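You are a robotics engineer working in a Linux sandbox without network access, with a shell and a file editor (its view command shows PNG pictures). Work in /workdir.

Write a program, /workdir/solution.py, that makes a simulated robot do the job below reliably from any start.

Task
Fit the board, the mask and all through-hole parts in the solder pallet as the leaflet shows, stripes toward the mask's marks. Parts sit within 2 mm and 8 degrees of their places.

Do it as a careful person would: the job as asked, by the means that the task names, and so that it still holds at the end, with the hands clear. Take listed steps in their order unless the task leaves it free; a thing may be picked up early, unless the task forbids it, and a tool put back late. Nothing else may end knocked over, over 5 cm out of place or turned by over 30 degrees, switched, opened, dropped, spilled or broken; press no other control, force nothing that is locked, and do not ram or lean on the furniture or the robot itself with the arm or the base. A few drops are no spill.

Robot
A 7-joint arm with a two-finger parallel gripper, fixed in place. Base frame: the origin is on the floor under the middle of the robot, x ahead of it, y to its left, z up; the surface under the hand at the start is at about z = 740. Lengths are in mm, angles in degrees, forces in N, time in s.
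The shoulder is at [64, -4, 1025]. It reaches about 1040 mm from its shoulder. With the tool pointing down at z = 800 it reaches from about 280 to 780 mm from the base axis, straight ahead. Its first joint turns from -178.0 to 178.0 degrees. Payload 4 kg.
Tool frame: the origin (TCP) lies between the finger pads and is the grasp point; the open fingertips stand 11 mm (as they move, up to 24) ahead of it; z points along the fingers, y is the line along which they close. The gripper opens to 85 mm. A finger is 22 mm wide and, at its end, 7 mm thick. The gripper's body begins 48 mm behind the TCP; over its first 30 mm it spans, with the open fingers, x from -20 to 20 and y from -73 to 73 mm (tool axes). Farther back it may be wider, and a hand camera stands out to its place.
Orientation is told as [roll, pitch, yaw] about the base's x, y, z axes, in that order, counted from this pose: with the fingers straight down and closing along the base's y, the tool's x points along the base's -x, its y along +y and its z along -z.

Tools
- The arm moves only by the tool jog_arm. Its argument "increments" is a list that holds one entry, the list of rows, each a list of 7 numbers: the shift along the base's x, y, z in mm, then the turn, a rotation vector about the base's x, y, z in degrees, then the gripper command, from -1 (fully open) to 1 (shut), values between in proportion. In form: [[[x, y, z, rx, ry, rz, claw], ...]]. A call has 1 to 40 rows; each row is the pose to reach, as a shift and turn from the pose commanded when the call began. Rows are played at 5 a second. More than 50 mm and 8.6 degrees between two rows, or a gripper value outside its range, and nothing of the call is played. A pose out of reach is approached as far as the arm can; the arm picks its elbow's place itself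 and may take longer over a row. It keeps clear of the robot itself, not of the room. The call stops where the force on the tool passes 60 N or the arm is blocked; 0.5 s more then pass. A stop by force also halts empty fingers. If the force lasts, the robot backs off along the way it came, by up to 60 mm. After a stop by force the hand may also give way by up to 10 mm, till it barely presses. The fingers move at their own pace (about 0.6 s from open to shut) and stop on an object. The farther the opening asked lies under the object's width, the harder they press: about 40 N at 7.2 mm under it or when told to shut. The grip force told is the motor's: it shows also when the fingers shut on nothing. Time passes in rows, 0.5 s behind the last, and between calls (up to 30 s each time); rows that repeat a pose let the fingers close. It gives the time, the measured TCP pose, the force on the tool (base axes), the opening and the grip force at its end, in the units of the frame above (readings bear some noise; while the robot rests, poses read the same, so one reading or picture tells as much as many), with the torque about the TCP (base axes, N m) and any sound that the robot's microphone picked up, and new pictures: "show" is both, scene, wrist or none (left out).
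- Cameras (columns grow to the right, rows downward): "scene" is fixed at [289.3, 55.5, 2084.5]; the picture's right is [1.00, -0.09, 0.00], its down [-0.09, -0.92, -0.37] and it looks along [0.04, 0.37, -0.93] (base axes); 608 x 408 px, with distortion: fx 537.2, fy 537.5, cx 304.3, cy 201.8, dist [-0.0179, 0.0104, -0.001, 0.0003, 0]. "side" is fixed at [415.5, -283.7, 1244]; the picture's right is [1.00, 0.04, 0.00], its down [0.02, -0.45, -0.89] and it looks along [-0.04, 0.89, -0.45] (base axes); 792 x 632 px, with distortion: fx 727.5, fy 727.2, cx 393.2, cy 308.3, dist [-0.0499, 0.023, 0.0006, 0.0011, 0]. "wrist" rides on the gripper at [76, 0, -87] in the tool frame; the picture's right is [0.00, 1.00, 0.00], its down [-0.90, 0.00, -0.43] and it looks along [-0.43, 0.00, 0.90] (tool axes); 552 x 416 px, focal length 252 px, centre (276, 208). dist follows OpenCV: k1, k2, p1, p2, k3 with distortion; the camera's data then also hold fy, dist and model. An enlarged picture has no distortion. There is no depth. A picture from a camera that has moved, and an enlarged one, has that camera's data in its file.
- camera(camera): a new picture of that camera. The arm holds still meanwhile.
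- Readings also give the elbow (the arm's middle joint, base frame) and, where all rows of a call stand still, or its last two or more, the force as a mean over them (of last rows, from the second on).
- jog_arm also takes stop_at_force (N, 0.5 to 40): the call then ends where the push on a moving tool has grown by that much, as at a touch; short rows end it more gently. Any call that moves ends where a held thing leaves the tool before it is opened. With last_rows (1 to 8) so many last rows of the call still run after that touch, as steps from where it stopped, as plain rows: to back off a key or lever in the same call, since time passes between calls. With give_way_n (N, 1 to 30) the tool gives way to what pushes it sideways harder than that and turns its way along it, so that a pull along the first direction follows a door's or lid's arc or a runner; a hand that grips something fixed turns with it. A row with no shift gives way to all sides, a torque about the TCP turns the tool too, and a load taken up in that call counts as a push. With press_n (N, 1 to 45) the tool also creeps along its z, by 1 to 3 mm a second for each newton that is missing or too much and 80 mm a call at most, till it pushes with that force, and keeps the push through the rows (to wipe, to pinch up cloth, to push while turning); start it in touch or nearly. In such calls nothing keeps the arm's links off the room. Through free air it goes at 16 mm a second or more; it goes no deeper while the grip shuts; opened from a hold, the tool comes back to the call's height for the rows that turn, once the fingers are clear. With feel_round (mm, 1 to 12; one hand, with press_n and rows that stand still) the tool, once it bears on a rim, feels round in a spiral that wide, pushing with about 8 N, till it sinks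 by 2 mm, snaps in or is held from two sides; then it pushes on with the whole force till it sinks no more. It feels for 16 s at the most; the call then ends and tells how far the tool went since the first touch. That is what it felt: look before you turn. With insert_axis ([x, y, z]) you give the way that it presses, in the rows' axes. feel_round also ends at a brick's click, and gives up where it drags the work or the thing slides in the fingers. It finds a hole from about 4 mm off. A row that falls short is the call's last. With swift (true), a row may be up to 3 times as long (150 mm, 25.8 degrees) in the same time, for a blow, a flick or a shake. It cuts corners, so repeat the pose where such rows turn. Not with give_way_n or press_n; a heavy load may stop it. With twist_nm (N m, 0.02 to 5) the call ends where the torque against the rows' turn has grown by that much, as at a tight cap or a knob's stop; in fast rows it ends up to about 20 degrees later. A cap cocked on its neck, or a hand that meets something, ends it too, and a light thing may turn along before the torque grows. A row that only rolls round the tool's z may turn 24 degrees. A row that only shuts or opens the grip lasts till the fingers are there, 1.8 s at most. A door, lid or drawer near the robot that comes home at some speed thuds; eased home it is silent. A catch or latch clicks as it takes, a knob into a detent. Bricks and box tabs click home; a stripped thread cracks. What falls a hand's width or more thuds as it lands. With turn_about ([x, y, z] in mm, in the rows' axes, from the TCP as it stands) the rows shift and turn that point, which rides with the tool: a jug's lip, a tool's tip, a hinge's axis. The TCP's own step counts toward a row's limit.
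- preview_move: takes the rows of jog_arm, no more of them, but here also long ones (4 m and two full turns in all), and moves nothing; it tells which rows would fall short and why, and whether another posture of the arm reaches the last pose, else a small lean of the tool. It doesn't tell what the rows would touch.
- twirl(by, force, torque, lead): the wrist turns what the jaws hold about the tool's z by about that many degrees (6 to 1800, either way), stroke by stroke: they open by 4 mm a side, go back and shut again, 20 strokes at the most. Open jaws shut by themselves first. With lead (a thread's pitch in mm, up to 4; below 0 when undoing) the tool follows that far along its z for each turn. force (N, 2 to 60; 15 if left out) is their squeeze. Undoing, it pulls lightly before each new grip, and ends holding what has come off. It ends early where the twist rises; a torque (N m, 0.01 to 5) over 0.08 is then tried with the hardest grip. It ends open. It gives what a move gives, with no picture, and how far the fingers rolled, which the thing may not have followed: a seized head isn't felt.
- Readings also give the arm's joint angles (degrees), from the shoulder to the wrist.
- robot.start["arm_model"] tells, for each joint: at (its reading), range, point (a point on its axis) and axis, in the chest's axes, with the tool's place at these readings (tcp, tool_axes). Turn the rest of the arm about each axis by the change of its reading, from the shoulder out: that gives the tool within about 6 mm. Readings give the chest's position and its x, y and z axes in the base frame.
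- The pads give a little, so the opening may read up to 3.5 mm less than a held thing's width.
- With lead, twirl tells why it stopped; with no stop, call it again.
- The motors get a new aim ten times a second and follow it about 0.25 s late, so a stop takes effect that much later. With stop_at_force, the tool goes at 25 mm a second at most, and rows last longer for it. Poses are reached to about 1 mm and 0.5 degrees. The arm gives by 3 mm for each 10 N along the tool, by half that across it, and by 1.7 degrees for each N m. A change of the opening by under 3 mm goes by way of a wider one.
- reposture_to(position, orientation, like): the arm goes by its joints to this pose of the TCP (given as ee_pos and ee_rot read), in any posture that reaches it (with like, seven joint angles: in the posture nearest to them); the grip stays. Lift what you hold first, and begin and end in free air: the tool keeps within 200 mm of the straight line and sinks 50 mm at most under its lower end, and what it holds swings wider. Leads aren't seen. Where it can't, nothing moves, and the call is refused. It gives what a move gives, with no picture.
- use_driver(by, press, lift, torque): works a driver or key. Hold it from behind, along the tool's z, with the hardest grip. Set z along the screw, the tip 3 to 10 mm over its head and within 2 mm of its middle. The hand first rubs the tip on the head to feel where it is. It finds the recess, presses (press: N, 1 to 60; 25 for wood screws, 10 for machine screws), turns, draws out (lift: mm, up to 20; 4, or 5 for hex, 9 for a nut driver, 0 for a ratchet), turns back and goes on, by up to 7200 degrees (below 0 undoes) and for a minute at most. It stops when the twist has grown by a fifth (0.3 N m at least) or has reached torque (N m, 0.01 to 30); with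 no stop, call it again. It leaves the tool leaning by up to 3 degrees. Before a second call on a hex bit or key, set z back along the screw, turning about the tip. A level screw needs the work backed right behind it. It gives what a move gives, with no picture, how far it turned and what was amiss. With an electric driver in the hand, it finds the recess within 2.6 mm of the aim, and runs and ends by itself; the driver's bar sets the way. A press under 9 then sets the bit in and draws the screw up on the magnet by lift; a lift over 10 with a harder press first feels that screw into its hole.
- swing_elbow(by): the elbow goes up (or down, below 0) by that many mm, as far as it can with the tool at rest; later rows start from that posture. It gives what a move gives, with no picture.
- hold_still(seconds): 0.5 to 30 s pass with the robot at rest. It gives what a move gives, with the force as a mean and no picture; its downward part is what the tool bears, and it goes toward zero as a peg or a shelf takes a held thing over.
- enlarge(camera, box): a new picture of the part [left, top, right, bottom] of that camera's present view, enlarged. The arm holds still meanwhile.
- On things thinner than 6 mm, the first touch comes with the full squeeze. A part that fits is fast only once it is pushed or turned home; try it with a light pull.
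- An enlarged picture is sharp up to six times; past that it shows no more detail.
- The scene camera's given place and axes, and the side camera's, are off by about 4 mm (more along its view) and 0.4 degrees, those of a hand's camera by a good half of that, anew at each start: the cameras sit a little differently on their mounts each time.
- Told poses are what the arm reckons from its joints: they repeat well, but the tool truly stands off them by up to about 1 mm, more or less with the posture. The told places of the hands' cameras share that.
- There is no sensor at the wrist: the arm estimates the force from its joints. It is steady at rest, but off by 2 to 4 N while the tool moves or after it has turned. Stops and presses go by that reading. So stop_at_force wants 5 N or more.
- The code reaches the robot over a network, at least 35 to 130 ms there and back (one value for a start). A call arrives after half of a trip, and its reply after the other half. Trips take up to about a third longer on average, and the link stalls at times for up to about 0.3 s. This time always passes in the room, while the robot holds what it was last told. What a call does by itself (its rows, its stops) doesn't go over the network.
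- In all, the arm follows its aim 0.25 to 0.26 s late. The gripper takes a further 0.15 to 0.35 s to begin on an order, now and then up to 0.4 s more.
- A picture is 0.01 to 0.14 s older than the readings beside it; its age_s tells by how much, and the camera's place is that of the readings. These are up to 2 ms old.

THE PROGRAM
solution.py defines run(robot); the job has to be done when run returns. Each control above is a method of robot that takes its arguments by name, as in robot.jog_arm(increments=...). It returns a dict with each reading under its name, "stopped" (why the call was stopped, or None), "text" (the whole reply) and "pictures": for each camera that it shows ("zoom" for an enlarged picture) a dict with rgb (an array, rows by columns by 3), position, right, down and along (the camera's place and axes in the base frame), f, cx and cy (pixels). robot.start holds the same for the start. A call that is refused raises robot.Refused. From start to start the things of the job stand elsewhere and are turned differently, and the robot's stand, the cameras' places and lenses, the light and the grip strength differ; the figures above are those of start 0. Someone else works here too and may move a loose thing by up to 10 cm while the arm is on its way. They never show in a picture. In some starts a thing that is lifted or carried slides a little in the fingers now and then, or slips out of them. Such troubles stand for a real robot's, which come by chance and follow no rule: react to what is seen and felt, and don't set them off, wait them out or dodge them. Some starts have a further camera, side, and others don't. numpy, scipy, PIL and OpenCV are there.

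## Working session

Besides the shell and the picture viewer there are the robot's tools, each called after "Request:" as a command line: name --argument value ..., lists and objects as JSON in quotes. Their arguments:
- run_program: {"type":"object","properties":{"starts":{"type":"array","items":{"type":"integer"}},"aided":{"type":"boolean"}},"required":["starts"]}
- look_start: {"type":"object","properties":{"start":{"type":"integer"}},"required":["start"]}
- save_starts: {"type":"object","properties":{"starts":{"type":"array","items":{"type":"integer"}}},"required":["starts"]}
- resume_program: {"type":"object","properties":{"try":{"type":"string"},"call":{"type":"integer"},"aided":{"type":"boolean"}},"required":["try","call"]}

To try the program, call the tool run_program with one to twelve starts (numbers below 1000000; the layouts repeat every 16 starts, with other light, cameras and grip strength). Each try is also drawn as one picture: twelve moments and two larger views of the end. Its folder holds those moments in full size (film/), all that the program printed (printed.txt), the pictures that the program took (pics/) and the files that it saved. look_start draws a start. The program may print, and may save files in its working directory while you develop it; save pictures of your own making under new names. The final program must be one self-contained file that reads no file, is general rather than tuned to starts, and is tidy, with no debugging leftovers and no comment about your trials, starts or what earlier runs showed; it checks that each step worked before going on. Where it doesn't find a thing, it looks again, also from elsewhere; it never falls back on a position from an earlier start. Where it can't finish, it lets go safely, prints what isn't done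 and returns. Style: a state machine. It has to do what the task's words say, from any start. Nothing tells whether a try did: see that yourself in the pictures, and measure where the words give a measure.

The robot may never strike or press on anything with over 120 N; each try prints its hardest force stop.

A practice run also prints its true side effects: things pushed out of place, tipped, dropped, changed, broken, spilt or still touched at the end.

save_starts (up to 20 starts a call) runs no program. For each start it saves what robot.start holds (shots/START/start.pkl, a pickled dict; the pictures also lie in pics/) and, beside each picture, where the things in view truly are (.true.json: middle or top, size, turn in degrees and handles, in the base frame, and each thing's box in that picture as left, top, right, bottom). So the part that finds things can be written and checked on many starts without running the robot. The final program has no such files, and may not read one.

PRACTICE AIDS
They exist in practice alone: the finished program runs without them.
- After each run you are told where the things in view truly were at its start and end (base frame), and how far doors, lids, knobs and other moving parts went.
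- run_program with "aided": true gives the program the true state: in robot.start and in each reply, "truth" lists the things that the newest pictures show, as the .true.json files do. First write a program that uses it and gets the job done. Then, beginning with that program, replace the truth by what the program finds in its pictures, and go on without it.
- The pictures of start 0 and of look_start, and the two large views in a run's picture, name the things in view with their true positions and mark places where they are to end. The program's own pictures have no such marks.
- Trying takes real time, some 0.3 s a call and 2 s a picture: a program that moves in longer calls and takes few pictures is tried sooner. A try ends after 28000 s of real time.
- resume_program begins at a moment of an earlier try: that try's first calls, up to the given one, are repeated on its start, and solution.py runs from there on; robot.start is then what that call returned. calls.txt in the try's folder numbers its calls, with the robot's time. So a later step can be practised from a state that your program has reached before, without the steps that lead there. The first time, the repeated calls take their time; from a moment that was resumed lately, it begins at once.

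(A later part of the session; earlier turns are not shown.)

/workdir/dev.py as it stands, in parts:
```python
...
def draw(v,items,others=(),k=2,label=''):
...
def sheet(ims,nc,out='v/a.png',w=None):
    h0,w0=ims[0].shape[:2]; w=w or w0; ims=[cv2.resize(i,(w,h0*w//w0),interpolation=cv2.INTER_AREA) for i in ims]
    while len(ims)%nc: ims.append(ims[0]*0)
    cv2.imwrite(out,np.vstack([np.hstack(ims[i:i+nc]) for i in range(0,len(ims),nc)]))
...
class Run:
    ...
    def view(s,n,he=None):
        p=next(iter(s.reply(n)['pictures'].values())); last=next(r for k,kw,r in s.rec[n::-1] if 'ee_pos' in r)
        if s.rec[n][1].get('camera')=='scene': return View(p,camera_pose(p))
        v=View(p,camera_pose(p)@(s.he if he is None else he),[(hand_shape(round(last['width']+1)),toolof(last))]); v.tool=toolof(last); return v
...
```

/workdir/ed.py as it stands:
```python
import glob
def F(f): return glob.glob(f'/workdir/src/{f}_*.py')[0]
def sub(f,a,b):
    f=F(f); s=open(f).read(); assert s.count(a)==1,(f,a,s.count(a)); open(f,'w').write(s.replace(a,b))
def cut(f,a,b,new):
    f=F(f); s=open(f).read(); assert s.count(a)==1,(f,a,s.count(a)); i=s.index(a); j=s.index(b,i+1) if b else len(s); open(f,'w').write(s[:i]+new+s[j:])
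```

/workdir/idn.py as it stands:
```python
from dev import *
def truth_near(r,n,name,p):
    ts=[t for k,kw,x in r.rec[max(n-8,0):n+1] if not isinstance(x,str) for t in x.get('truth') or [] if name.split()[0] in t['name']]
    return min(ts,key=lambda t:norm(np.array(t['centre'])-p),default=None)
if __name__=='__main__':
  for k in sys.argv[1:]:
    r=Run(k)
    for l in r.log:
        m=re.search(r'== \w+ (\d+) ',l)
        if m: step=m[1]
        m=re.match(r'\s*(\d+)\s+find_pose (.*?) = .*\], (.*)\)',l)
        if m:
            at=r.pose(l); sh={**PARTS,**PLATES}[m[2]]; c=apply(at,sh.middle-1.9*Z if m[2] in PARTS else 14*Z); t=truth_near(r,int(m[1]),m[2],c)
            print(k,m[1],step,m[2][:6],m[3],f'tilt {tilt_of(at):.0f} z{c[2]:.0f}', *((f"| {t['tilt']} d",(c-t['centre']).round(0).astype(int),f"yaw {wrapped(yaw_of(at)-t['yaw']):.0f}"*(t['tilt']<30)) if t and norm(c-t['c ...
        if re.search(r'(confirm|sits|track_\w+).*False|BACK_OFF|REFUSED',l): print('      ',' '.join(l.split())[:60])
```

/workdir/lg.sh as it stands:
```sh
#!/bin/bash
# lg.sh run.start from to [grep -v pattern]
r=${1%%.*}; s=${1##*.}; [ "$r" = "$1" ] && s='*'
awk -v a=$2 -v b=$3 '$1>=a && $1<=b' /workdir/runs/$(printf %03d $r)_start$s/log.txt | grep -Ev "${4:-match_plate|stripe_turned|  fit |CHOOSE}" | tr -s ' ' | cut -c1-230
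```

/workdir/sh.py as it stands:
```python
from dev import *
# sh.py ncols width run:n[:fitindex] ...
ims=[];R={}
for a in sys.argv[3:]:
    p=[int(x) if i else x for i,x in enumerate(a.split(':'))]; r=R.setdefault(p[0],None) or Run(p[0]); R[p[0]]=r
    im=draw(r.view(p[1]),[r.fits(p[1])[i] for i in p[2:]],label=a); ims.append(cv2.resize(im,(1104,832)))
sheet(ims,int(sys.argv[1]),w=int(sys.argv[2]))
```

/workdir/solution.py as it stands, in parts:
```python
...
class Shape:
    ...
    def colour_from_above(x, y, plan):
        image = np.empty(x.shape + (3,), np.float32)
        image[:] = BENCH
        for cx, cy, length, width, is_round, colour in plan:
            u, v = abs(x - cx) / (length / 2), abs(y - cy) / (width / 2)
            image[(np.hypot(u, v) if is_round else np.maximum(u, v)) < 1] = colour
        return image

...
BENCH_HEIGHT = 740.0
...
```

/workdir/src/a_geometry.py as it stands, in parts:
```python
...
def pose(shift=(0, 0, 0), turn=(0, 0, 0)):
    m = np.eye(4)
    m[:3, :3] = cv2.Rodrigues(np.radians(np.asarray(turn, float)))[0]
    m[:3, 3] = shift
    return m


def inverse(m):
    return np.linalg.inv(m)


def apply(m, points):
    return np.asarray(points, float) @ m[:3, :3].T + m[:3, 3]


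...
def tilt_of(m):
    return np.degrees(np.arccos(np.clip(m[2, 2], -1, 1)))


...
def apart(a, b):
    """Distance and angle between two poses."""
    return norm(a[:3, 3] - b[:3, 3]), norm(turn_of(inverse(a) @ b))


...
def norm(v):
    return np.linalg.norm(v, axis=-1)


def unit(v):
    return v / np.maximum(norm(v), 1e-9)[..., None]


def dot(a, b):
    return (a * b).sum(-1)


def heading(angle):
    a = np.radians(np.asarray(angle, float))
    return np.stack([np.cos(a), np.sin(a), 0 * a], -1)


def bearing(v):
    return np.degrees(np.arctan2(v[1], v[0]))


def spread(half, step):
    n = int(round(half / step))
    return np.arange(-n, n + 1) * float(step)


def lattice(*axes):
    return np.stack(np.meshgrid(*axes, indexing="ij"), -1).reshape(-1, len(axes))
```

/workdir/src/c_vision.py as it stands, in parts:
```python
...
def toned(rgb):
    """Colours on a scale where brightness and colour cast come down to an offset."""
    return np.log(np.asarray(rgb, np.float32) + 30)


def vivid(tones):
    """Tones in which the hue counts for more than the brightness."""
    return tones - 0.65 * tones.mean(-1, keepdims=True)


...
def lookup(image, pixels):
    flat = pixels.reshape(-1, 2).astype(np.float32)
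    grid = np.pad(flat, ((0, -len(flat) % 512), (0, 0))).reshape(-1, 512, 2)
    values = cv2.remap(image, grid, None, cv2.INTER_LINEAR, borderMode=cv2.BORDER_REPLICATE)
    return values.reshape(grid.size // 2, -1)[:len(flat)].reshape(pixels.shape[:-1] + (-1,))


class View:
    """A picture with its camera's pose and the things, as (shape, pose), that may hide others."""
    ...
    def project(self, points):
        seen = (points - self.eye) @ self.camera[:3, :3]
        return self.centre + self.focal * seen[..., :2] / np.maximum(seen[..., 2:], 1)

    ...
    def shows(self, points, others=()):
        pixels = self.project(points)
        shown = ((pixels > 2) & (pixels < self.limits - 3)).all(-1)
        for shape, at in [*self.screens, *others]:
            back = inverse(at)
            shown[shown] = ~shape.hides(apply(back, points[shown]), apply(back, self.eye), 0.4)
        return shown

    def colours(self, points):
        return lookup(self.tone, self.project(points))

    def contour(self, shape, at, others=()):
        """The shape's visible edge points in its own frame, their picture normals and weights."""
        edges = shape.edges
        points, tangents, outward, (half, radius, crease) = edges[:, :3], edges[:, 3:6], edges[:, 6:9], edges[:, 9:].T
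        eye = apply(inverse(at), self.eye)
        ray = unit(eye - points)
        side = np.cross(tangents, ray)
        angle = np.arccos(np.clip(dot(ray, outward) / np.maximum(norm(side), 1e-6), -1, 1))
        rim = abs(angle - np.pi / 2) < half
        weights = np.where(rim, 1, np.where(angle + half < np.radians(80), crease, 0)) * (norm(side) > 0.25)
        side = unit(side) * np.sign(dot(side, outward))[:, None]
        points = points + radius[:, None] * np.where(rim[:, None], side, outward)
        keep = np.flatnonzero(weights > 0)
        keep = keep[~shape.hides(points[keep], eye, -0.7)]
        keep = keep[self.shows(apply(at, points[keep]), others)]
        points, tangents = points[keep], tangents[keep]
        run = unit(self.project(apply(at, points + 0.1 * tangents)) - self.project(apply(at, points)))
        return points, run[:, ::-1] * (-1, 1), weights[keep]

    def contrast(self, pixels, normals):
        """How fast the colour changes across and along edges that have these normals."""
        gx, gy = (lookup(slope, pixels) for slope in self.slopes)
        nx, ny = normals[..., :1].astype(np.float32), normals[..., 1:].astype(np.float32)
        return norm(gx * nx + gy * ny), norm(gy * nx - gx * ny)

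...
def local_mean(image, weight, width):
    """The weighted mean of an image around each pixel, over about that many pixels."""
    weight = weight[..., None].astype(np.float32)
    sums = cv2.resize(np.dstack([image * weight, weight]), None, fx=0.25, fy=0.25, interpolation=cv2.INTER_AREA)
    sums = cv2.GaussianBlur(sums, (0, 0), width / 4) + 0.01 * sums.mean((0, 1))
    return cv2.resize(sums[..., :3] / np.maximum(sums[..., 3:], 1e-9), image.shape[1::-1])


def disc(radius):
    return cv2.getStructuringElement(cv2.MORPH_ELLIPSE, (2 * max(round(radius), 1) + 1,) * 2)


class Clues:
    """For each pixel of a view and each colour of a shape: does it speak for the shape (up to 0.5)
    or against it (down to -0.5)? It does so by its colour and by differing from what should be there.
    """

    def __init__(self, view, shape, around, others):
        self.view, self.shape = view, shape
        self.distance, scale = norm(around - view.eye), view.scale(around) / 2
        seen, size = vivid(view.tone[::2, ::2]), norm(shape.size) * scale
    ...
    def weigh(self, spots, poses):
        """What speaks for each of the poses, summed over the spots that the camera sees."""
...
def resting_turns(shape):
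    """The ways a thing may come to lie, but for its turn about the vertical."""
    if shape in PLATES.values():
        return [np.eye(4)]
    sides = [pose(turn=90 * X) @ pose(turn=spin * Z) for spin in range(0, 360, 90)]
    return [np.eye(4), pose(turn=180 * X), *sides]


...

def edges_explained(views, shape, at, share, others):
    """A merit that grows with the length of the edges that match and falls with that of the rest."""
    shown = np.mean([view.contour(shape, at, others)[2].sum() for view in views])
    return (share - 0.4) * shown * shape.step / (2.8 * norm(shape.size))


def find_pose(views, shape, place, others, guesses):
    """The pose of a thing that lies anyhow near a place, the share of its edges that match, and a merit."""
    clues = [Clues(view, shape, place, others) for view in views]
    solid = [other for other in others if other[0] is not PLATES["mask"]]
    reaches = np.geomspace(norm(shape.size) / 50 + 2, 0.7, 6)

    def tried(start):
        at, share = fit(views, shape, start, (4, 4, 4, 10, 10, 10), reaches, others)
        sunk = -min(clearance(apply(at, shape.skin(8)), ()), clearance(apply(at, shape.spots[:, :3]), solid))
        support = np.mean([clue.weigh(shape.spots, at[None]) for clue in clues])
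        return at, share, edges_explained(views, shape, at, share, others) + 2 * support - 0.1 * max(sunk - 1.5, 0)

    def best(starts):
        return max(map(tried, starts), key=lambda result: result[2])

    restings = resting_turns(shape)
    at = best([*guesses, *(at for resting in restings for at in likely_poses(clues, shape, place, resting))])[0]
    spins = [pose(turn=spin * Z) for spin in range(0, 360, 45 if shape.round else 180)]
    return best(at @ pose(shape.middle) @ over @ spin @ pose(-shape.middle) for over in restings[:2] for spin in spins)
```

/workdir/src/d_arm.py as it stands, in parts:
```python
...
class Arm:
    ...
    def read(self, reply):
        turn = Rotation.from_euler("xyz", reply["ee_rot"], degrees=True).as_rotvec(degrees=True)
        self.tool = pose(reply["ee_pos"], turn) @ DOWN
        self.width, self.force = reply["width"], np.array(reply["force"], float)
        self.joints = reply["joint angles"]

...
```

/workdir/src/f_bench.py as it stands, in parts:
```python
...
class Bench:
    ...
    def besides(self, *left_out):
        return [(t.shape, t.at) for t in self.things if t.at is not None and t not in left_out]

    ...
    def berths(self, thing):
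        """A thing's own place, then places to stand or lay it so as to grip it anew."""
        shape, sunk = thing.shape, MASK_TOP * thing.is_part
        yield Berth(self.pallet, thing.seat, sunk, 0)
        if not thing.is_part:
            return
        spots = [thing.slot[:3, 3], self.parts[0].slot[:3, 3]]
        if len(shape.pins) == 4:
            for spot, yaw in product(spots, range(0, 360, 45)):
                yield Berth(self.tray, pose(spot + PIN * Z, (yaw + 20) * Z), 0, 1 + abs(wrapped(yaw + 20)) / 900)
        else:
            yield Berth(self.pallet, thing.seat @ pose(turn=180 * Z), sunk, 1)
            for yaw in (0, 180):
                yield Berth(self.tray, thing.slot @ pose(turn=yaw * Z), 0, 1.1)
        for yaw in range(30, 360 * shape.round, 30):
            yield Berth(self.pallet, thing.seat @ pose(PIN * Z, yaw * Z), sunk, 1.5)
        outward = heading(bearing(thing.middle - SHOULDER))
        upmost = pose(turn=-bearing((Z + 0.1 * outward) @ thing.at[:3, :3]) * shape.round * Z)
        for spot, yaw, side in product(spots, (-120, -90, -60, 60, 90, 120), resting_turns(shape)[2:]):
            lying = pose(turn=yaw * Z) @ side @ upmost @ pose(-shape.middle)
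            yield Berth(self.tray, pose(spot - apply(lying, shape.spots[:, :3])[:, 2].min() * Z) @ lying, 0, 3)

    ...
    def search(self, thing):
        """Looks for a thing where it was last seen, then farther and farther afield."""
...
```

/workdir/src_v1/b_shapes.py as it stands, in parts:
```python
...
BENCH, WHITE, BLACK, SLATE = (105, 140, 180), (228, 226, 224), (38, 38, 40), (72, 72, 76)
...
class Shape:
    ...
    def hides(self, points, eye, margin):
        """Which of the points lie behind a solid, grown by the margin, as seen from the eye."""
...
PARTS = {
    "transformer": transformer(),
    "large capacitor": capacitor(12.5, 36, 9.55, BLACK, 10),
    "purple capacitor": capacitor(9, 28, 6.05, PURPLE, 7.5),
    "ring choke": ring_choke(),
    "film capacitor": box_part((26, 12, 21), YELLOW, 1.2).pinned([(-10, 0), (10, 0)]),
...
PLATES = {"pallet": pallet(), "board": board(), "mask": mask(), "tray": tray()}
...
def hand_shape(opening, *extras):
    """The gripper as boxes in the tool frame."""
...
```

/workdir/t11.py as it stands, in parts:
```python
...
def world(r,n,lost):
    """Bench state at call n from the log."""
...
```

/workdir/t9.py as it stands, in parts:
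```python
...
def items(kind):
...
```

View /workdir/v/a.png

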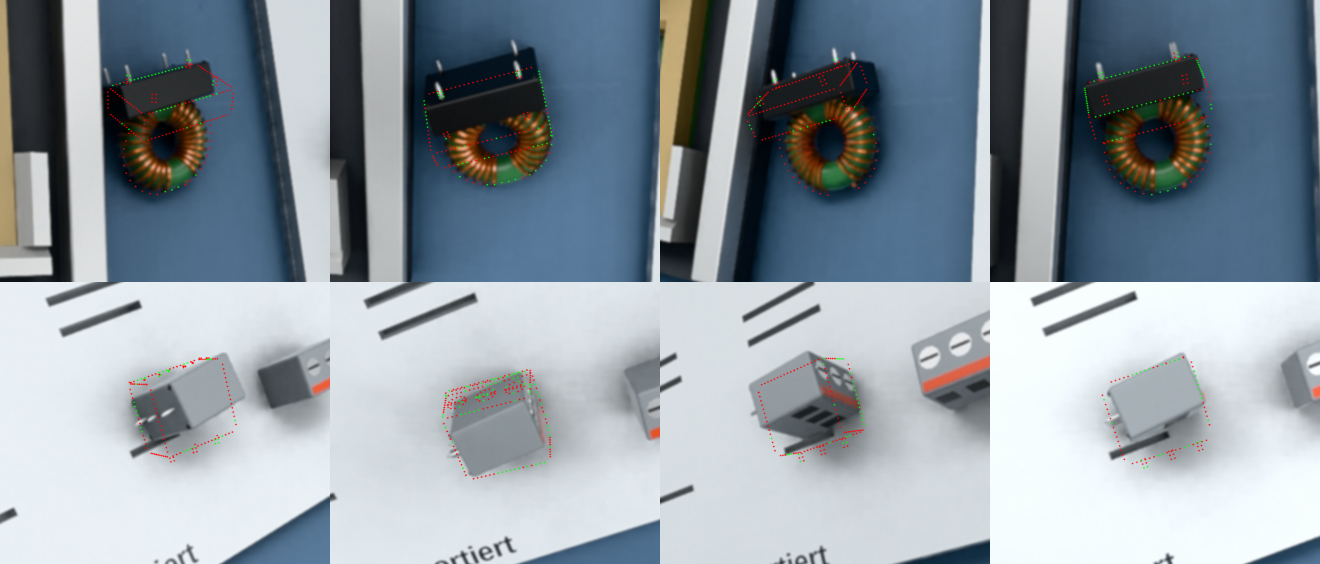

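```bash
cd /workdir && cp -r src src_v2 && cat > mkset.py <<'E'
from t11 import *
from idn import truth_near
NAME={id(v):k for k,v in {**PARTS,**PLATES}.items()}
out=pickle.load(open('set.pkl','rb')) if os.path.exists('set.pkl') else []
for k in sys.argv[1:]:
    r=Run(k); seen=[]
    for l in r.log:
        m=re.search(r'== \w+ (\d+) ',l)
        if m: step=int(m[1])
        m=re.match(r'\s*(\d+)\s+find_pose (.*?) = .*\], (.*), (.*)\)',l)
        if not m: continue
        n=int(m[1]); old=r.pose(l); sh,me=float(m[3]),float(m[4])
        b,t=world(r,n,step); calls=[c for c in r.files if n-14<c<=n and r.rec[c][0]=='enlarge'][-4:]
        views=[r.view(c) for c in calls]
        ds=[v.camera[:3,:3]@unit(np.r_[(v.limits/2-v.centre)/v.focal,1]) for v in views]
        for j in (0,1,2):
            A=[np.eye(3)-np.outer(d,d) for d in ds[j:]]; place=np.linalg.solve(sum(A),sum(a@v.eye for a,v in zip(A,views[j:])))
            if not t.is_part or max(norm(a@(place-v.eye)) for a,v in zip(A,views[j:]))<4: break
        calls=calls[j:]
        if not t.is_part: place=np.r_[old[:2,3]+(20,-20),742]
        tr=truth_near(r,n,t.name,place)
        if tr and norm((place-tr['centre'])[:2])>(28 if t.is_part else 60): tr=None
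        if tr and any(s is t.shape and norm((apply(a,s.middle)-tr['centre'])[:2])<6 for s,a in b.besides(t)): tr=None
        key=(step,tuple(np.round((np.array(tr['centre']) if tr else place)/15)))
        if key in seen and not (tr and sh<.55 and seen.count(key)<2): continue
        seen.append(key)
        out.append(dict(k=k,n=n,name=t.name,place=place,old=old,sh=sh,me=me,tr=tr,others=[(NAME[id(s)],a) for s,a in b.besides(t)],
            views=[(dict(next(iter(r.rec[c][2]['pictures'].values())),file=r.files[c]),r.view(c).camera,r.view(c).tool) for c in calls]))
pickle.dump(out,open('set.pkl','wb'))
print(len(out),Counter((s['name'],bool(s['tr']),s['sh']>.55) for s in out))
E
rm -f set.pkl; ls runs | tr '\n' ' ' | sed 's/_start/./g' | cut -c200-; timeout 570 python3 mkset.py 14.3 14.4 14.7 14.13 15.1 15.4 15.7 15.9 15.10 15.13
```

```text
015.10 015.13 015.4 015.7 015.9 Traceback (most recent call last):
    m, n = a.shape[-2:]
    ^^^^
ValueError: not enough values to unpack (expected 2, got 0)

During handling of the above exception, another exception occurred:

Traceback (most recent call last):
  File "/workdir/mkset.py", line 17, in <module>
    A=[np.eye(3)-np.outer(d,d) for d in ds[j:]]; place=np.linalg.solve(sum(A),sum(a@v.eye for a,v in zip(A,views[j:])))
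                                                       ~~~~~~~~~~~~~~~^^^^^^^^^^^^^^^^^^^^^^^^^^^^^^^^^^^^^^^^^^^^^^^^^
numpy.linalg.LinAlgError: 0-dimensional array given. Array must be at least two-dimensional
```

```bash
cd /workdir && python3 - <<'E'
s=open('mkset.py').read()
s=s.replace("        views=[r.view(c) for c in calls]\n","        views=[r.view(c) for c in calls]\n        if len(views)<3: print('skip',k,n,len(views)); continue\n").replace("for j in (0,1,2):","for j in range(len(views)-1):")
open('mkset.py','w').write(s)
E
timeout 570 python3 mkset.py 14.3 14.4 14.7 14.13 15.1 15.4 15.7 15.9 15.10 15.13 2>&1 | tail -5
```

```text
skip 14.13 50 0
skip 14.13 60 0
skip 14.13 70 0
skip 14.13 83 0
265 Counter({('screw terminal', False, False): 65, ('large capacitor', True, True): 29, ('purple capacitor', True, True): 18, ('relay', False, False): 18, ('ring choke', False, False): 15, ('film capacitor', True, True): 15, ('screw terminal', False, True): 14, ('large capacitor', False, False): 12, ('relay', True, False): 9, ('relay', True, True): 8, ('screw terminal', True, True): 8, ('ring choke', True, True): 8, ('film capacitor', False, False): 6, ('transformer', True, True): 5, ('purple capacitor', False, False): 5, ('transformer', False, False): 5, ('purple capacitor', False, True): 4, ('ring choke', True, False): 4, ('film capacitor', False, True): 3, ('relay', False, True): 3, ('screw terminal', True, False): 3, ('large capacitor', False, True): 2, ('transformer', False, True): 2, ('transformer', True, False): 2, ('board', True, True): 1, ('mask', True, True): 1})
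```

```bash
cd /workdir && python3 - <<'E'
from ed import *
cut('c','class Clues:','def edges_explained','''def novelty(view, shape, around, others):
    """For every other pixel: how much it differs from the bare bench or plate that should be there
    (from -0.5 to 0.5), and whether the shape could show there at all.
    """
    scale, seen = view.scale(around) / 2, vivid(view.tone[::2, ::2])
    size = norm(shape.size) * scale
    pixels = 2 * np.dstack(np.meshgrid(*map(np.arange, seen.shape[1::-1])))
    rays = np.dstack([(pixels - view.centre) / view.focal, np.ones(seen.shape[:2])]) @ view.camera[:3, :3].T

    def plane(height):
        return view.eye + rays * (height + 0.6 - view.eye[2]) / np.minimum(rays[..., 2:], -0.05)

    surfaces = [(BENCH, view.shows(plane(BENCH_HEIGHT), others))]
    for plate, at in others:
        if plate in PLATES.values():
            points = plane(at[2, 3] + plate.size[2])
            x, y, _ = np.moveaxis(apply(inverse(at), points), -1, 0)
            bare = (plate.colour_from_above(x, y, plate.plan) == plate.colour).all(-1)
            surfaces.append((plate.colour, bare & view.shows(points, others)))
    strange = np.zeros(seen.shape[:2], np.float32)
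    for colour, where in surfaces:
        where = cv2.erode(where.astype(np.uint8), disc(1.5 * scale)) > 0
        like = where & (norm(seen - vivid(toned(colour))) < 0.5)
        if like.sum() > 30:
            usual = np.median(seen[like], 0)
            for limit in (0.18, 0.13, 0.1):
                usual = local_mean(seen, where & (norm(seen - usual) < limit), 0.6 * size)
            strange[where] = 0.5 - 1 / (1 + (norm(seen - usual)[where] / 0.16) ** 4)
    usable = view.shows(plane(BENCH_HEIGHT), [other for other in others if other[0] in PARTS.values()])
    blobs = cv2.morphologyEx((strange > 0).astype(np.uint8), cv2.MORPH_OPEN, disc(3 * scale))
    _, labels, stats, _ = cv2.connectedComponentsWithStats(blobs)
    return strange * ((labels == 0) | (norm(stats[:, 2:4]) < 2.5 * size)[labels]), usable


class Clues:
    """Coarse maps of what speaks for a shape in a view (above 0) or against it (below 0):
    one for each direction that an edge may have, and one for each of the shape's colours.
    """
    DIRECTIONS, REACH = 12, 14

    def __init__(self, view, shape, around, others):
        self.view, self.shape, size = view, shape, norm(shape.size)
        self.cell = size / 32 * view.scale(around)
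        self.spots = np.random.default_rng(0).permutation(shape.spots)[:300]
        colours, self.kinds = np.unique(self.spots[:, 6:], axis=0, return_inverse=True)
        strange, usable = map(self.coarse, novelty(view, shape, around, others))
        maps = []
        for x, y, _ in heading(np.arange(self.DIRECTIONS) * 180 / self.DIRECTIONS):
            across, along = (norm(view.slopes[0] * a + view.slopes[1] * b) for a, b in ((x, y), (-y, x)))
            edge = np.maximum(across - along, 0) / (across + 3 * view.faint)
            maps.append(self.coarse(cv2.dilate(edge, disc(0.8 * self.cell))) - 0.35)
        for colour in vivid(toned(colours)):
            own = 1 / (1 + (norm(vivid(view.tone) - colour) / 0.4) ** 4) - 0.5
            maps.append(0.6 * strange + 0.4 * self.coarse(own))
        maps = usable * np.array(maps)
        self.haze = cv2.GaussianBlur(maps[self.DIRECTIONS + norm(colours - shape.colour).argmin()], (0, 0), 4)
        padded = np.pad(maps, [(0, 0)] + [(self.REACH, self.REACH)] * 2)
        self.windows = np.lib.stride_tricks.sliding_window_view(padded, (2 * self.REACH + 1,) * 2, (1, 2))

    def coarse(self, image):
        cells = (self.view.limits / self.cell).round().astype(int).tolist()
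        return cv2.resize(image.astype(np.float32), cells, interpolation=cv2.INTER_AREA)

    def cells(self, points):
        limits = np.array(self.haze.shape[::-1])
        return np.clip((self.view.project(points) + 0.5) / self.view.limits * limits - 0.5, 0, limits - 1)

    def near(self, points):
        """How much speaks for the shape around these points, whichever way it lies."""
        return lookup(self.haze, self.cells(points))[..., 0] * self.view.shows(points)

    def tally(self, points, kinds, weights):
        u, v = self.cells(points).round().astype(int).T
        return np.tensordot(weights.astype(np.float32), self.windows[kinds, v, u], 1)

    def by_colours(self, at):
        """What the colours say for the pose, and for it shifted across the picture by up to REACH cells."""
        eye = apply(inverse(at), self.view.eye)
        area = dot(self.spots[:, 3:6], unit(eye - self.spots[:, :3])) * 8 / len(self.spots)
        seen = (area > 0) & ~self.shape.hides(self.spots[:, :3], eye, -1.5)
        return self.tally(apply(at, self.spots[seen, :3]), self.DIRECTIONS + self.kinds[seen], area[seen])

    def by_edges(self, at):
        """The same for the edges."""
        points, normals, weights = self.view.outline(self.shape, at)
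        kinds = (bearing(normals.T) / 180 * self.DIRECTIONS).round().astype(int) % self.DIRECTIONS
        return self.tally(apply(at, points), kinds, weights * self.shape.step / (2.8 * norm(self.shape.size)))


SIDES = [pose(turn=90 * X) @ pose(turn=spin * Z) for spin in range(0, 360, 90)]


def attitudes(shape):
    """The ways a thing may be turned, and how many degrees these lie apart; a plate stays face up."""
    step, steepest = (6, 12) if shape in PLATES.values() else (18, 180)
    turns = []
    for tilt in range(0, steepest + 1, step):
        count = 4 if shape.round else 4 * round(90 * np.sin(np.radians(tilt)) / step)
        for yaw, spin in product(range(0, 360, step * 2 // 3), np.linspace(0, 360, max(count, 1), False)):
            turns.append(pose(turn=yaw * Z) @ pose(turn=tilt * X) @ pose(turn=spin * Z))
    return turns, step


def likely_poses(clues, shape, place):
    """A few distinct poses near a place that agree best with the clues."""
    size = norm(shape.size)
    shifts = lattice(*[spread(0.42 * size, size / 32)] * 3)
    shifts = shifts[(norm(shifts) < 0.42 * size) & (abs(place[2] + shifts[:, 2] - BENCH_HEIGHT - 32) < 32)]
    offsets = [(clue.cells(place + shifts) - clue.cells(place)).round().astype(int).T for clue in clues]
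    offsets = np.clip(np.array(offsets) + Clues.REACH, 0, 2 * Clues.REACH)

    def ranked(turns, count, gap):
        found, distinct = [], []
        for turn in turns:
            at = pose(place) @ turn @ pose(-shape.middle)
            votes = sum((clue.by_colours(at) + clue.by_edges(at))[v, u] for clue, (u, v) in zip(clues, offsets))
            found.append((votes.max(), turn, pose(shifts[votes.argmax()]) @ at))
        for _, turn, at in sorted(found, key=lambda entry: -entry[0]):
            if len(distinct) < count and all(apart(turn, other)[1] > gap for other, _ in distinct):
                distinct.append((turn, at))
        return distinct

    turns, step = attitudes(shape)
    nudges = [pose(turn=nudge) for nudge in lattice(*[spread(step / 3, step / 3)] * 3)]
    finer = [nudge @ turn for turn, _ in ranked(turns, 24, 0.8 * step) for nudge in nudges]
    return [at for _, at in ranked(finer, 14, 0.8 * step)]


''')
sub('c','''    def contour(self, shape, at, others=()):
        """The shape's visible edge points in its own frame, their picture normals and weights."""''','''    def outline(self, shape, at):
        """The edge points that a shape turns to the camera, in its own frame; their picture normals and weights."""''')
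sub('c','''        keep = keep[self.shows(apply(at, points[keep]), others)]
        points, tangents = points[keep], tangents[keep]''','''        points, tangents = points[keep], tangents[keep]''')
sub('c','''    def contrast(self''','''    def contour(self, shape, at, others=()):
        """The part of the outline that nothing hides."""
        points, normals, weights = self.outline(shape, at)
        shown = self.shows(apply(at, points), others)
        return points[shown], normals[shown], weights[shown]

    def contrast(self''')
sub('c','''support = np.mean([clue.weigh(shape.spots, at[None]) for clue in clues])
        return at, share, edges_explained(views, shape, at, share, others) + 2 * support''','''support = np.mean([clue.by_colours(at)[Clues.REACH, Clues.REACH] for clue in clues])
        return at, share, edges_explained(views, shape, at, share, others) + support''')
cut('c','    restings = resting_turns(shape)\n',None,'''    at = best([*guesses, *likely_poses(clues, shape, place)])[0]
    overs = [pose(turn=angle * X) for angle in ((0,) if shape in PLATES.values() else (0, 180))]
    spins = [pose(turn=spin * Z) for spin in range(0, 360, 45 if shape.round else 180)]
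    return best(at @ pose(shape.middle) @ over @ spin @ pose(-shape.middle) for over in overs for spin in spins)
''')
sub('f','resting_turns(shape)[2:]','SIDES')
E
cat > t16.py <<'E'
import os; os.environ['OMP_NUM_THREADS']=os.environ['OPENBLAS_NUM_THREADS']='1'
from dev import *
from multiprocessing import Pool
cv2.setNumThreads(0)
SET=pickle.load(open('set.pkl','rb')); SH={**PARTS,**PLATES}
def load(s): return [View(dict(p,rgb=np.array(Image.open(p['file']).convert('RGB'))),c,[(hand_shape(86),T)]) for p,c,T in s['views']],SH[s['name']],[(SH[n],a) for n,a in s['others']]
def one(i):
    s=SET[i]; views,shape,others=load(s); t0=time.time()
    at,sh,me=find_pose(views,shape,s['place'],others,[]); tr=s['tr']; c=apply(at,shape.middle-1.9*Z if s['name'] in PARTS else 14*Z)
    d=np.degrees(np.arccos(np.clip(at[:3,2]@s['old'][:3,2],-1,1)))
    print(i,s['k'],s['n'],s['name'][:6],f"{sh:.2f} {me:.2f} (was {s['sh']:.2f} {s['me']:.2f} d{d:.0f}) tilt {tilt_of(at):.0f}",*((f"| {tr['tilt']}",(c-tr['centre']).round().astype(int)) if tr else ()),f'{time.time()-t0:.0f}s',flush=True)
    return cv2.resize(draw(views[1],[(shape,at)],others,label=str(i))[116:716,252:852],(220,220),interpolation=cv2.INTER_AREA)
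if __name__=='__main__':
    ids=[i for i,s in enumerate(SET) if eval(sys.argv[1],dict(s,i=i))]; print(len(ids),flush=True)
    sheet(Pool(2).map(one,ids,1),6)
E
timeout 570 python3 t16.py "sh<.55 and (tr or me>.4) and i%2==0"
```

```text
28
22 14.3 679 ring c 0.72 0.79 (was 0.47 0.29 d92) tilt 92 | 92 [-1 -1  0] 24s
20 14.3 652 ring c 0.67 0.76 (was 0.42 0.28 d99) tilt 92 | 92 [-1 -1  0] 25s
74 15.4 936 relay 0.38 0.61 (was 0.29 0.57 d150) tilt 98 20s
66 15.4 602 ring c 0.69 0.95 (was 0.35 0.61 d34) tilt 102 | 101 [ 0  0 -1] 23s
76 15.4 983 relay 0.92 1.11 (was 0.35 0.36 d91) tilt 8 | 8 [-1  0  0] 20s
78 15.4 1013 relay 0.89 1.06 (was 0.35 0.23 d95) tilt 8 | 8 [-1  0  0] 20s
80 15.4 1135 relay 0.18 -0.38 (was 0.36 0.50 d155) tilt 8 20s
84 15.4 1279 relay 0.37 0.54 (was 0.39 0.50 d172) tilt 82 20s
88 15.4 1336 relay 0.28 0.14 (was 0.42 0.73 d70) tilt 110 20s
96 15.4 1560 screw  0.85 1.05 (was 0.33 0.59 d90) tilt 90 | 90 [-1  0  0] 21s
98 15.4 1634 screw  0.87 1.14 (was 0.35 0.69 d83) tilt 90 20s
110 15.4 1840 screw  0.88 1.19 (was 0.40 0.60 d93) tilt 90 19s
114 15.4 1988 screw  0.87 1.07 (was 0.42 0.68 d91) tilt 90 19s
116 15.4 2163 screw  0.41 -0.18 (was 0.47 0.75 d149) tilt 20 20s
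152 15.7 1293 screw  0.92 1.29 (was 0.27 0.69 d90) tilt 90 | 90 [0 0 0] 19s
160 15.7 1510 screw  0.88 0.99 (was 0.37 0.69 d87) tilt 179 18s
164 15.7 1567 screw  0.00 0.43 (was 0.40 0.75 d21) tilt 108 17s
190 15.9 1145 relay 0.32 -0.72 (was 0.46 0.77 d144) tilt 55 19s
192 15.9 1175 relay 0.21 0.42 (was 0.50 0.94 d22) tilt 108 | 180 [9 1 0] 19s
196 15.10 142 transf 0.94 0.96 (was 0.28 0.30 d49) tilt 90 | 90 [-1 -1  0] 21s
224 15.13 787 relay 0.29 -0.43 (was 0.49 0.50 d19) tilt 10 19s
228 15.13 844 relay 0.82 0.98 (was 0.38 0.54 d109) tilt 2 | 0 [-1  0  0] 19s
234 15.13 1068 screw  0.90 1.37 (was 0.40 0.58 d127) tilt 1 20s
238 15.13 1128 screw  0.93 1.42 (was 0.43 0.49 d139) tilt 2 21s
242 15.13 1234 screw  0.92 1.40 (was 0.42 0.54 d124) tilt 1 20s
244 15.13 1283 screw  0.39 0.15 (was 0.46 0.61 d75) tilt 30 21s
262 15.13 2024 ring c 0.40 0.65 (was 0.32 0.74 d77) tilt 117 24s
264 15.13 2040 ring c 0.39 0.62 (was 0.32 0.65 d125) tilt 24 24s
```

View /workdir/v/a.png

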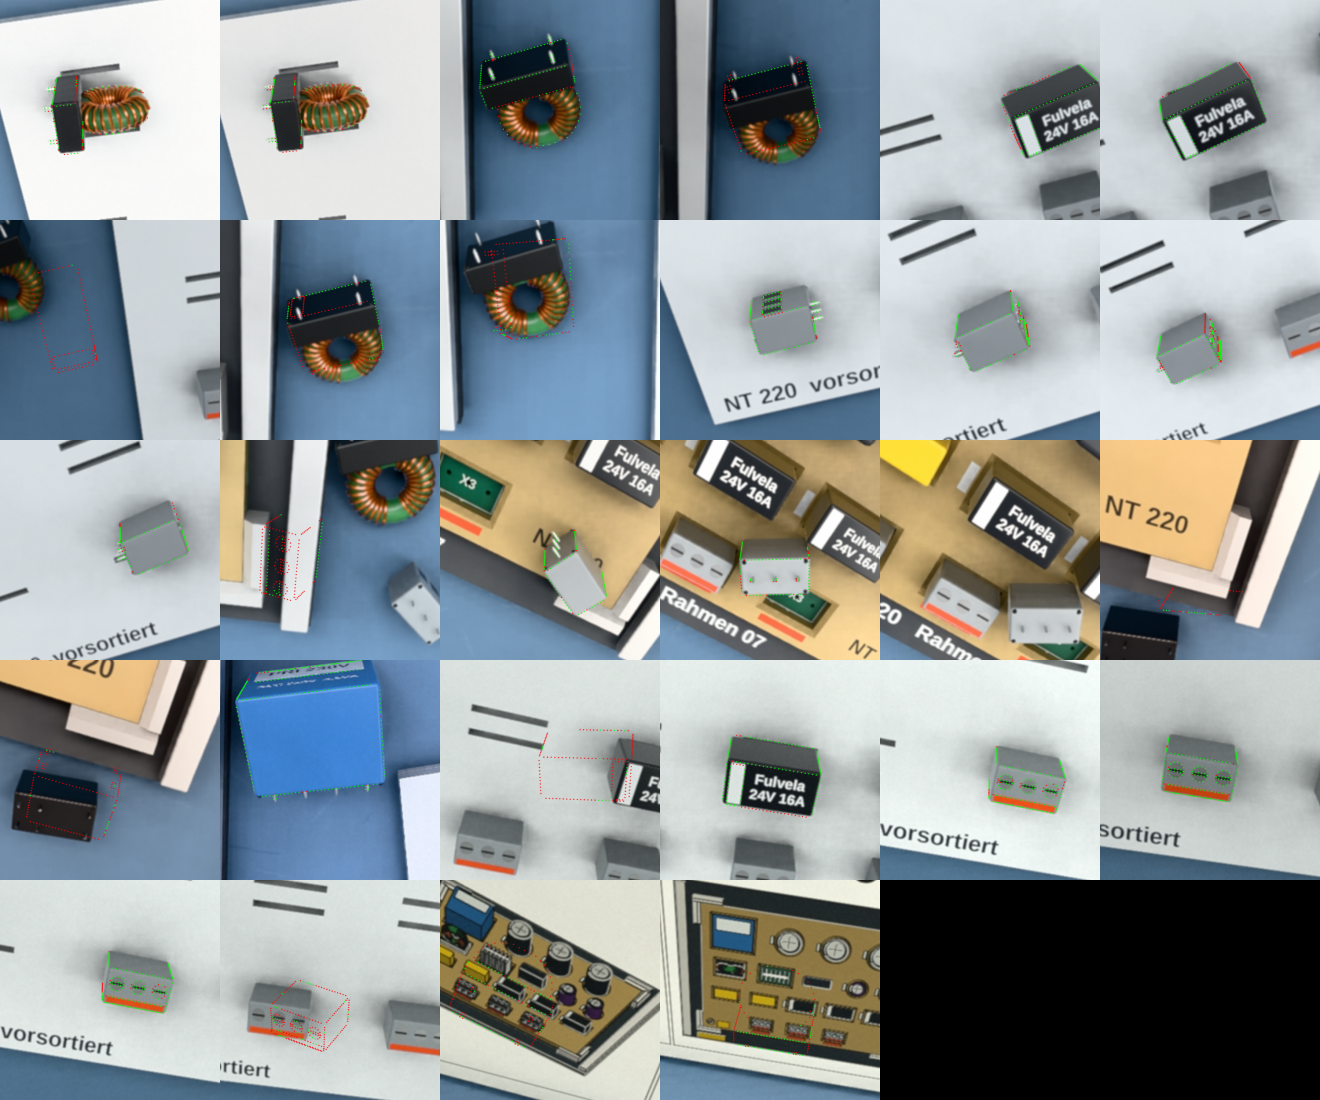

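```bash
cd /workdir && python3 - <<'E'
from ed import *
sub('c','DIRECTIONS, REACH = 12, 14','DIRECTIONS, REACH = 12, 24')
sub('c','''    shifts = lattice(*[spread(0.42 * size, size / 32)] * 3)
    shifts = shifts[(norm(shifts) < 0.42 * size)''','''    shifts = lattice(*[spread(0.75 * size, size / 26)] * 3)
    shifts = shifts[(norm(shifts) < 0.75 * size)''')
E
(python3 t16.py "sh>=.55 or tr or i%3==0 or i==164" > t16.out 2>&1 &) ; python3 mv.py 15.7 15.9 15.13 | cut -c1-260 | grep -E " (8|11) (ring|relay)|15.9 4 "; python3 idn.py 15.9 | tail -12
```

```text
15.7 8 ring  29 41 3.00  [607 l25 t99 sl[0 0 1 0 0 0] tilt90/89 d[ 0 -1 -2] y1] -1.62
15.7 8 ring  29 41 3.00  [631 l10 t93 sl[ 0 0 0 -1 0 0] tilt90/89 d[0 0 0] y-0] -0.16
15.7 8 ring  29 41 3.00  [655 l10 t93 sl[0 0 0 0 0 0] tilt90/89 d[-1  1  0] y0] -0.23
15.7 8 ring  29 41 3.00  [682 l10 t93 sl[0 0 0 0 0 0] tilt90/88 d[-1  0  0] y-1] -0.20
15.7 8 ring  29 41 3.00  [706 l10 t93 sl[0 0 0 0 0 0] tilt90/88 d[-1  0  0] y-1] 0.04
15.7 8 ring  29 41 3.00  [730 l10 t92 sl[0 0 0 0 0 0] tilt90/88 d[ 0  0 -1] y-0] -0.79
15.7 8 ring  29 41 3.00  [754 l10 t92 sl[0 0 0 0 0 0] tilt90/88 d[ 0 -1 -1] y-1] -0.76
15.7 8 ring  29 41 3.00  [781 l10 t93 sl[0 0 0 0 0 0] tilt90/89 d[-1  0 -1] y-0] -0.70
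15.7 8 ring  29 41 3.00  [805 l10 t93 sl[ 0 0 -1 0 0 0] tilt90/88 d[-1  0  0] y0] 0.03
15.7 8 ring  29 41 3.00  [829 l10 t92 sl[0 0 0 0 0 0] tilt90/88 d[ 0  0 -1] y0] -0.99
15.7 8 ring  29 41 3.00  [853 l10 t93 sl[0 0 0 0 0 0] tilt90/89 d[ 0 -1  0] y0] -0.38
15.7 11 relay 15 27 0.00  [1046 l0 t58 sl[0 0 0 0 0 0] tilt0/0 d[ 0  0 -1] y0] 5.31 C 5.31 0.21
15.9 4 large 40 52 3.00  [262 l-5 t2 sl[ 0 -1 0 0 0 0] tilt90/90 d[0 0 0] y-5] -0.32
15.9 4 large 25 37 1.10  [287 l50 t32 sl[0 0 0 0 0 0] tilt0/1 d[0 0 0] y-0] ->1.00 [291 l50 t-12 sl[0 0 0 0 0 0] tilt0/1 d[ 1  0 -1] y-0] ->1.00 -0.15
15.9 4 large 25 37 1.10  [318 l15 t42 sl[0 0 0 0 0 2] tilt0/1 d[0 0 0] y-2] ->1.00 [322 l15 t13 sl[ 0 0 0 0 0 -1] tilt0/1 d[0 0 0] y-0] ->1.00 1.20
15.9 4 large 25 37 1.10  [346 l15 t43 sl[ 0 0 0 -1 0 3] tilt0/1 d[0 0 0] y-3] ->1.00 [350 l15 t16 sl[ 0 0 0 1 0 -3] tilt0/0 d[0 0 0] y-0] ->1.00
15.9 4 large 25 37 1.10  [374 l14 t42 sl[0 0 1 0 0 2] tilt0/0 d[-1 -1 -1] y-2] ->1.00 [378 l15 t13 sl[ 0 0 0 0 0 -2] tilt0/0 d[ 0 -1 -1] y-0] ->1.00 0.10
15.9 4 large 25 37 1.10  [402 l15 t43 sl[0 0 1 0 0 2] tilt0/1 d[ 0 -1 -1] y-2] ->1.00 [406 l15 t14 sl[ 0 0 -1 1 0 -2] tilt0/0 d[0 0 0] y0] ->1.00 0.88
15.9 8 ring  10 14 3.00  [656 l20 t-67 sl[-1 0 2 1 0 0] tilt90/90 d[ 0  0 -2] y-39] -1.74
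15.9 8 ring  10 22 3.00  [679 l-0 t-59 sl[0 0 1 0 0 0] tilt90/90 d[ 0  0 -1] y14] -1.41
15.9 8 ring  10 22 3.00  [705 l-0 t-59 sl[ 0 0 -2 0 0 0] tilt90/90 d[1 0 2] y-83] 1.81 C 1.81
15.9 8 ring  10 22 3.00  [728 l0 t-59 sl[ 0 0 -4 0 0 0] tilt90/90 d[0 1 4] y-20] 3.60 C 3.60 [735 l0 t-59 sl[0 0 0 0 0 0] tilt90/90 d[0 0 4] y-12] 3.42 C 3.42 [742 l-0 t-59 sl[0 0 0 0 0 0] tilt90/90 d[1 0 4] y-73] 3.12 C 3.12
15.9 8 ring  10 22 3.00  [765 l-0 t-59 sl[ 0 0 -4 0 0 0] tilt90/90 d[0 0 5] y-90] 3.63 C 3.63 [772 l-0 t-59 sl[ 0 0 -3 -3 0 0] tilt90/90 d[0 0 7] y-82] 6.38 C 6.38 [779 l-3 t-58 sl[ 0 0 1 -1 0 0] tilt90/92 d[ 1 -1  6] y50] 5.21 C 5.21
15.9 8 ring  10 22 3.00  [806 l-0 t-59 sl[ 0 0 -4 0 0 0] tilt90/90 d[0 0 4] y-8] 3.60 C 3.60 [813 l-0 t-59 sl[0 0 2 0 0 0] tilt90/90 d[1 1 1] y-0] 1.56
15.9 8 ring  10 22 3.00  [836 l-0 t-59 sl[0 0 1 1 0 0] tilt90/90 d[ 1  0 -1] y58] -1.65
15.9 8 ring  10 22 3.00  [859 l0 t-59 sl[ 0 0 -2 0 0 0] tilt90/91 d[1 0 2] y2] 1.48
15.9 8 ring  10 22 3.00  [885 l-0 t-59 sl[ 0 0 -1 1 0 0] tilt90/90 d[1 1 1] y-80] 0.75
15.9 8 ring  10 22 3.00  [908 l0 t-59 sl[0 0 0 0 0 0] tilt90/90 d[0 0 1] y10] -0.31
15.9 8 ring  10 22 3.00  [931 l0 t-59 sl[ 0 0 -4 0 0 0] tilt90/90 d[1 0 4] y1] 3.75 C 3.75 [938 l0 t-59 sl[ 0 0 -3 -3 0 0] tilt90/90 d[1 0 7] y-4] 4.62 C 4.62 [947 l3 t-58 sl[0 0 3 2 0 0] tilt90/96 d[0 0 2] y22] 1.89 C 1.89
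15.9 899 8 ring c 0.73, 0.90 tilt 93 z764 | 92 d [1 0 0] 
15.9 922 8 ring c 0.72, 0.90 tilt 92 z764 | 92 d [1 0 0] 
15.9 964 8 ring c 0.74, 0.88 tilt 92 z764 | 92 d [0 0 0] 
15.9 980 9 film c 0.37, -0.34 tilt 135 z757
15.9 999 9 film c 0.99, 1.02 tilt 57 z762 | 56 d [ 0 -1  0] 
15.9 1037 10 film c 0.40, -0.42 tilt 22 z751
15.9 1056 10 film c 0.86, 1.15 tilt 179 z761 | 180 d [ 0 -1  0] 
15.9 1083 10 film c 0.90, 0.98 tilt 90 z762 | 90 d [0 0 0] 
15.9 1108 10 film c 0.94, 0.97 tilt 1 z758 | 0 d [-1  0  0] yaw -180
15.9 1145 11 relay 0.46, 0.77 tilt 91 z754 | 180 d [4 4 1] 
15.9 1164 11 relay 0.37, 0.83 tilt 107 z753 | 180 d [0 0 0] 
15.9 1175 11 relay 0.50, 0.94 tilt 87 z754 | 180 d [3 4 1] 
```

```bash
cd /workdir && ./lg.sh 15.1 61 66 "jog|match_plate|stripe_turned|CHOOSE" | cut -c1-150; echo; ./lg.sh 15.7 36 44 "jog|match_plate|stripe_turned|CHOOSE|==" | cut -c1-170; grep -E "(find_pose|choose_grip) transformer" runs/015_start7/log.txt | tr -s ' ' | cut -c1-150 | head -5;  grep -E "sits ring|find_pose ring" -B3 runs/015_start13/log.txt | grep -E "^19" | grep -v jog | tr -s ' ' | cut -c1-120 | head -6
```

```text
 61 == LOCATE 1 mask t 116.6
 63 fit mask = ([288.16 686.12 728.59] [ 1.65 -0.77 -46.95], 0.42) d [-0.42 0.33 0.23] [ 1.65 -0.77 0.45] 
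 63 fit mask = ([303.1 693.68 733.04] [ -0.32 0.13 134.33], 0.64) d [0.31 0.2 0.01] [-0.32 0.13 0.23] 
 65 fit mask = ([316.14 679.17 725.09] [ 0.28 -0.07 133.46], 0.85) d [-0.27 0.38 0.01] [ 0.28 -0.07 -0.37] 
 65 fit mask = ([309.61 666.75 734.34] [ 2.29 -0.24 -47.95], 0.56) d [-0.73 0.16 -0.67] [ 2.29 -0.24 0.47] 
 65 fit mask = ([315.77 678.85 725.18] [ -0. -0. 133.29], 0.87) d [0.01 0.49 0.09] [-0. -0. -0.18] 
 65 locate_plate mask = True 1.6s
 65 == ASSESS 1 mask t 121.5
 65 == APPROACH 1 mask t 121.5
 65 choose_grip mask = (None, None) 
 65 == LOCATE 1 mask t 121.5

 37 fit board = ([ 88.19 715.7 744.49] [ 1.62 0.09 -40.18], 0.40) d [-1.04 0.29 -0.01] [-0. 0.01 0.39] 
 37 fit board = ([ 87.71 715.16 744.49] [ 1.63 0.09 -40.25], 0.37) d [-0.44 0.08 -0. ] [0. 0.01 0.32] 
 37 confirm board = False 
 39 fit board = ([ 89.06 714.54 744.4 ] [ 1.61 0.07 -40.54], 0.59) d [ 0.22 -0.15 -0.09] [1.61 0.07 0.03] 
 39 fit board = ([ 88.79 714.95 744.73] [ -1.45 0.45 139.57], 0.57) d [0.62 0.24 0.24] [-1.45 0.45 0.38] 
 39 locate_plate board = True 0.8s
 39 choose_grip board = (Grip [-32. 3.15 32.68] [ 0. 15. -90.] 30 42, Berth 0.00 [339.21 626.8 749.8 ] [ 0. 0. -54.63]) 
 41 fit board = ([ 88.05 715.66 744.4 ] [ 1.6 0.07 -40.2 ], 0.40) d [-1.5 0.19 -0.01] [-0. 0. 0.34] 
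 41 fit board = ([ 87.97 715.56 744.41] [ 1.6 0.07 -40.21], 0.38) d [-0.02 0.81 -0.02] [-0.01 0. 0.32] 
 41 confirm board = False 
 43 fit board = ([ 88.96 714.59 744.86] [ 1.6 0.01 -40.56], 0.60) d [ 0.58 -1.11 0.45] [ 1.6 0.01 -0.02] 
 43 fit board = ([ 87.94 716.77 747.56] [ -0.43 2.97 140.26], 0.67) d [1.97 0.37 3.16] [-0.43 2.97 0.3 ] 
 43 locate_plate board = True 0.8s
 43 choose_grip board = (Grip [-32. 3.15 32.68] [ 0. 15. -90.] 30 42, Berth 0.00 [339.21 626.8 749.8 ] [ 0. 0. -54.63]) 
 95 choose_grip transformer = (Grip [ 0. -7.35 35.2 ] [ 0. 20. -90.] 41 53, Berth 0.00 [333.6 718.6 751.61] [ 0. 0. -54.65]) 
111 find_pose transformer = ([410.15 752.12 789.09] [ 95.15 13.87 -11.37], 0.50, 0.00) 11.7s
130 find_pose transformer = ([474.96 676.96 770.02] [179.94 -0.19 -26.97], 0.92, 0.95) 13.7s
130 choose_grip transformer = (None, None) 
130 choose_grip transformer = (None, None) 
1911 fit ring choke = ([302.68 706.48 784.96] [-179.97 0.03 -54.43], 0.30) d [0.02 0.01 0.49] [ 0.03 -0.03 1.05] 
1911 stripe_turned ring choke = [302.69 706.52 754.89] [ -0.02 0.01 -54.26] 
1911 stripe_turned ring choke = [302.69 706.52 754.89] [ -0.02 0.01 -54.26] 
1911 sits ring choke = False 
1930 fit ring choke = ([301.21 708.95 751.99] [ 0.94 -7.22 125.19], 0.71) d [ 2.4 -0.31 -0.04] [-0.71 -7.36 -0.24] 
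1930 fit ring choke = ([303.91 708.56 786.32] [177.86 -1.35 -53.23], 0.33) d [-0.43 -1.3 -0.84] [-0.5 1.25 -1.09] 
```

```bash
cd /workdir && python3 sh.py 3 440 15.1:65:2 15.7:39:0 15.13:1911:1; grep -E "^(1911|1930) .*(ring)" runs/015_start13/log.txt | grep -vE "stripe" | tr -s ' ' | cut -c1-100 | (head -3; tail -3); python3 - <<'E'
from dev import *
r=Run('15.7'); print([t for t in r.rec[39][2]['truth'] if 'board' in t['name']])
r=Run('15.1'); print([t for t in r.rec[65][2]['truth'] if 'mask' in t['name']])
E
```

```text
1911 fit ring choke = ([302.69 706.52 754.89] [ -0.02 0.01 -54.26], 0.69) d [-0. 0.02 2.95] [-0.02 0
1911 fit ring choke = ([302.7 706.5 755.06] [ -0.02 -0.03 -54.26], 0.69) d [ 0.02 0.02 -0.69] [-0.02
1911 fit ring choke = ([302.68 706.48 784.96] [-179.97 0.03 -54.43], 0.30) d [0.02 0.01 0.49] [ 0.03
[{'name': 'green power board', 'centre': [87.0, 719.0, 763.0], 'size': [220.0, 150.0, 28.0], 'yaw': -39.0, 'tilt': 5, 'foot_top_z': [740.0, 787.0]}]
[{'name': 'beige placing mask', 'centre': [349.0, 658.0, 790.0], 'size': [220.0, 150.0, 29.0], 'yaw': -48.0, 'tilt': 11, 'foot_top_z': [752.0, 829.0]}]
```

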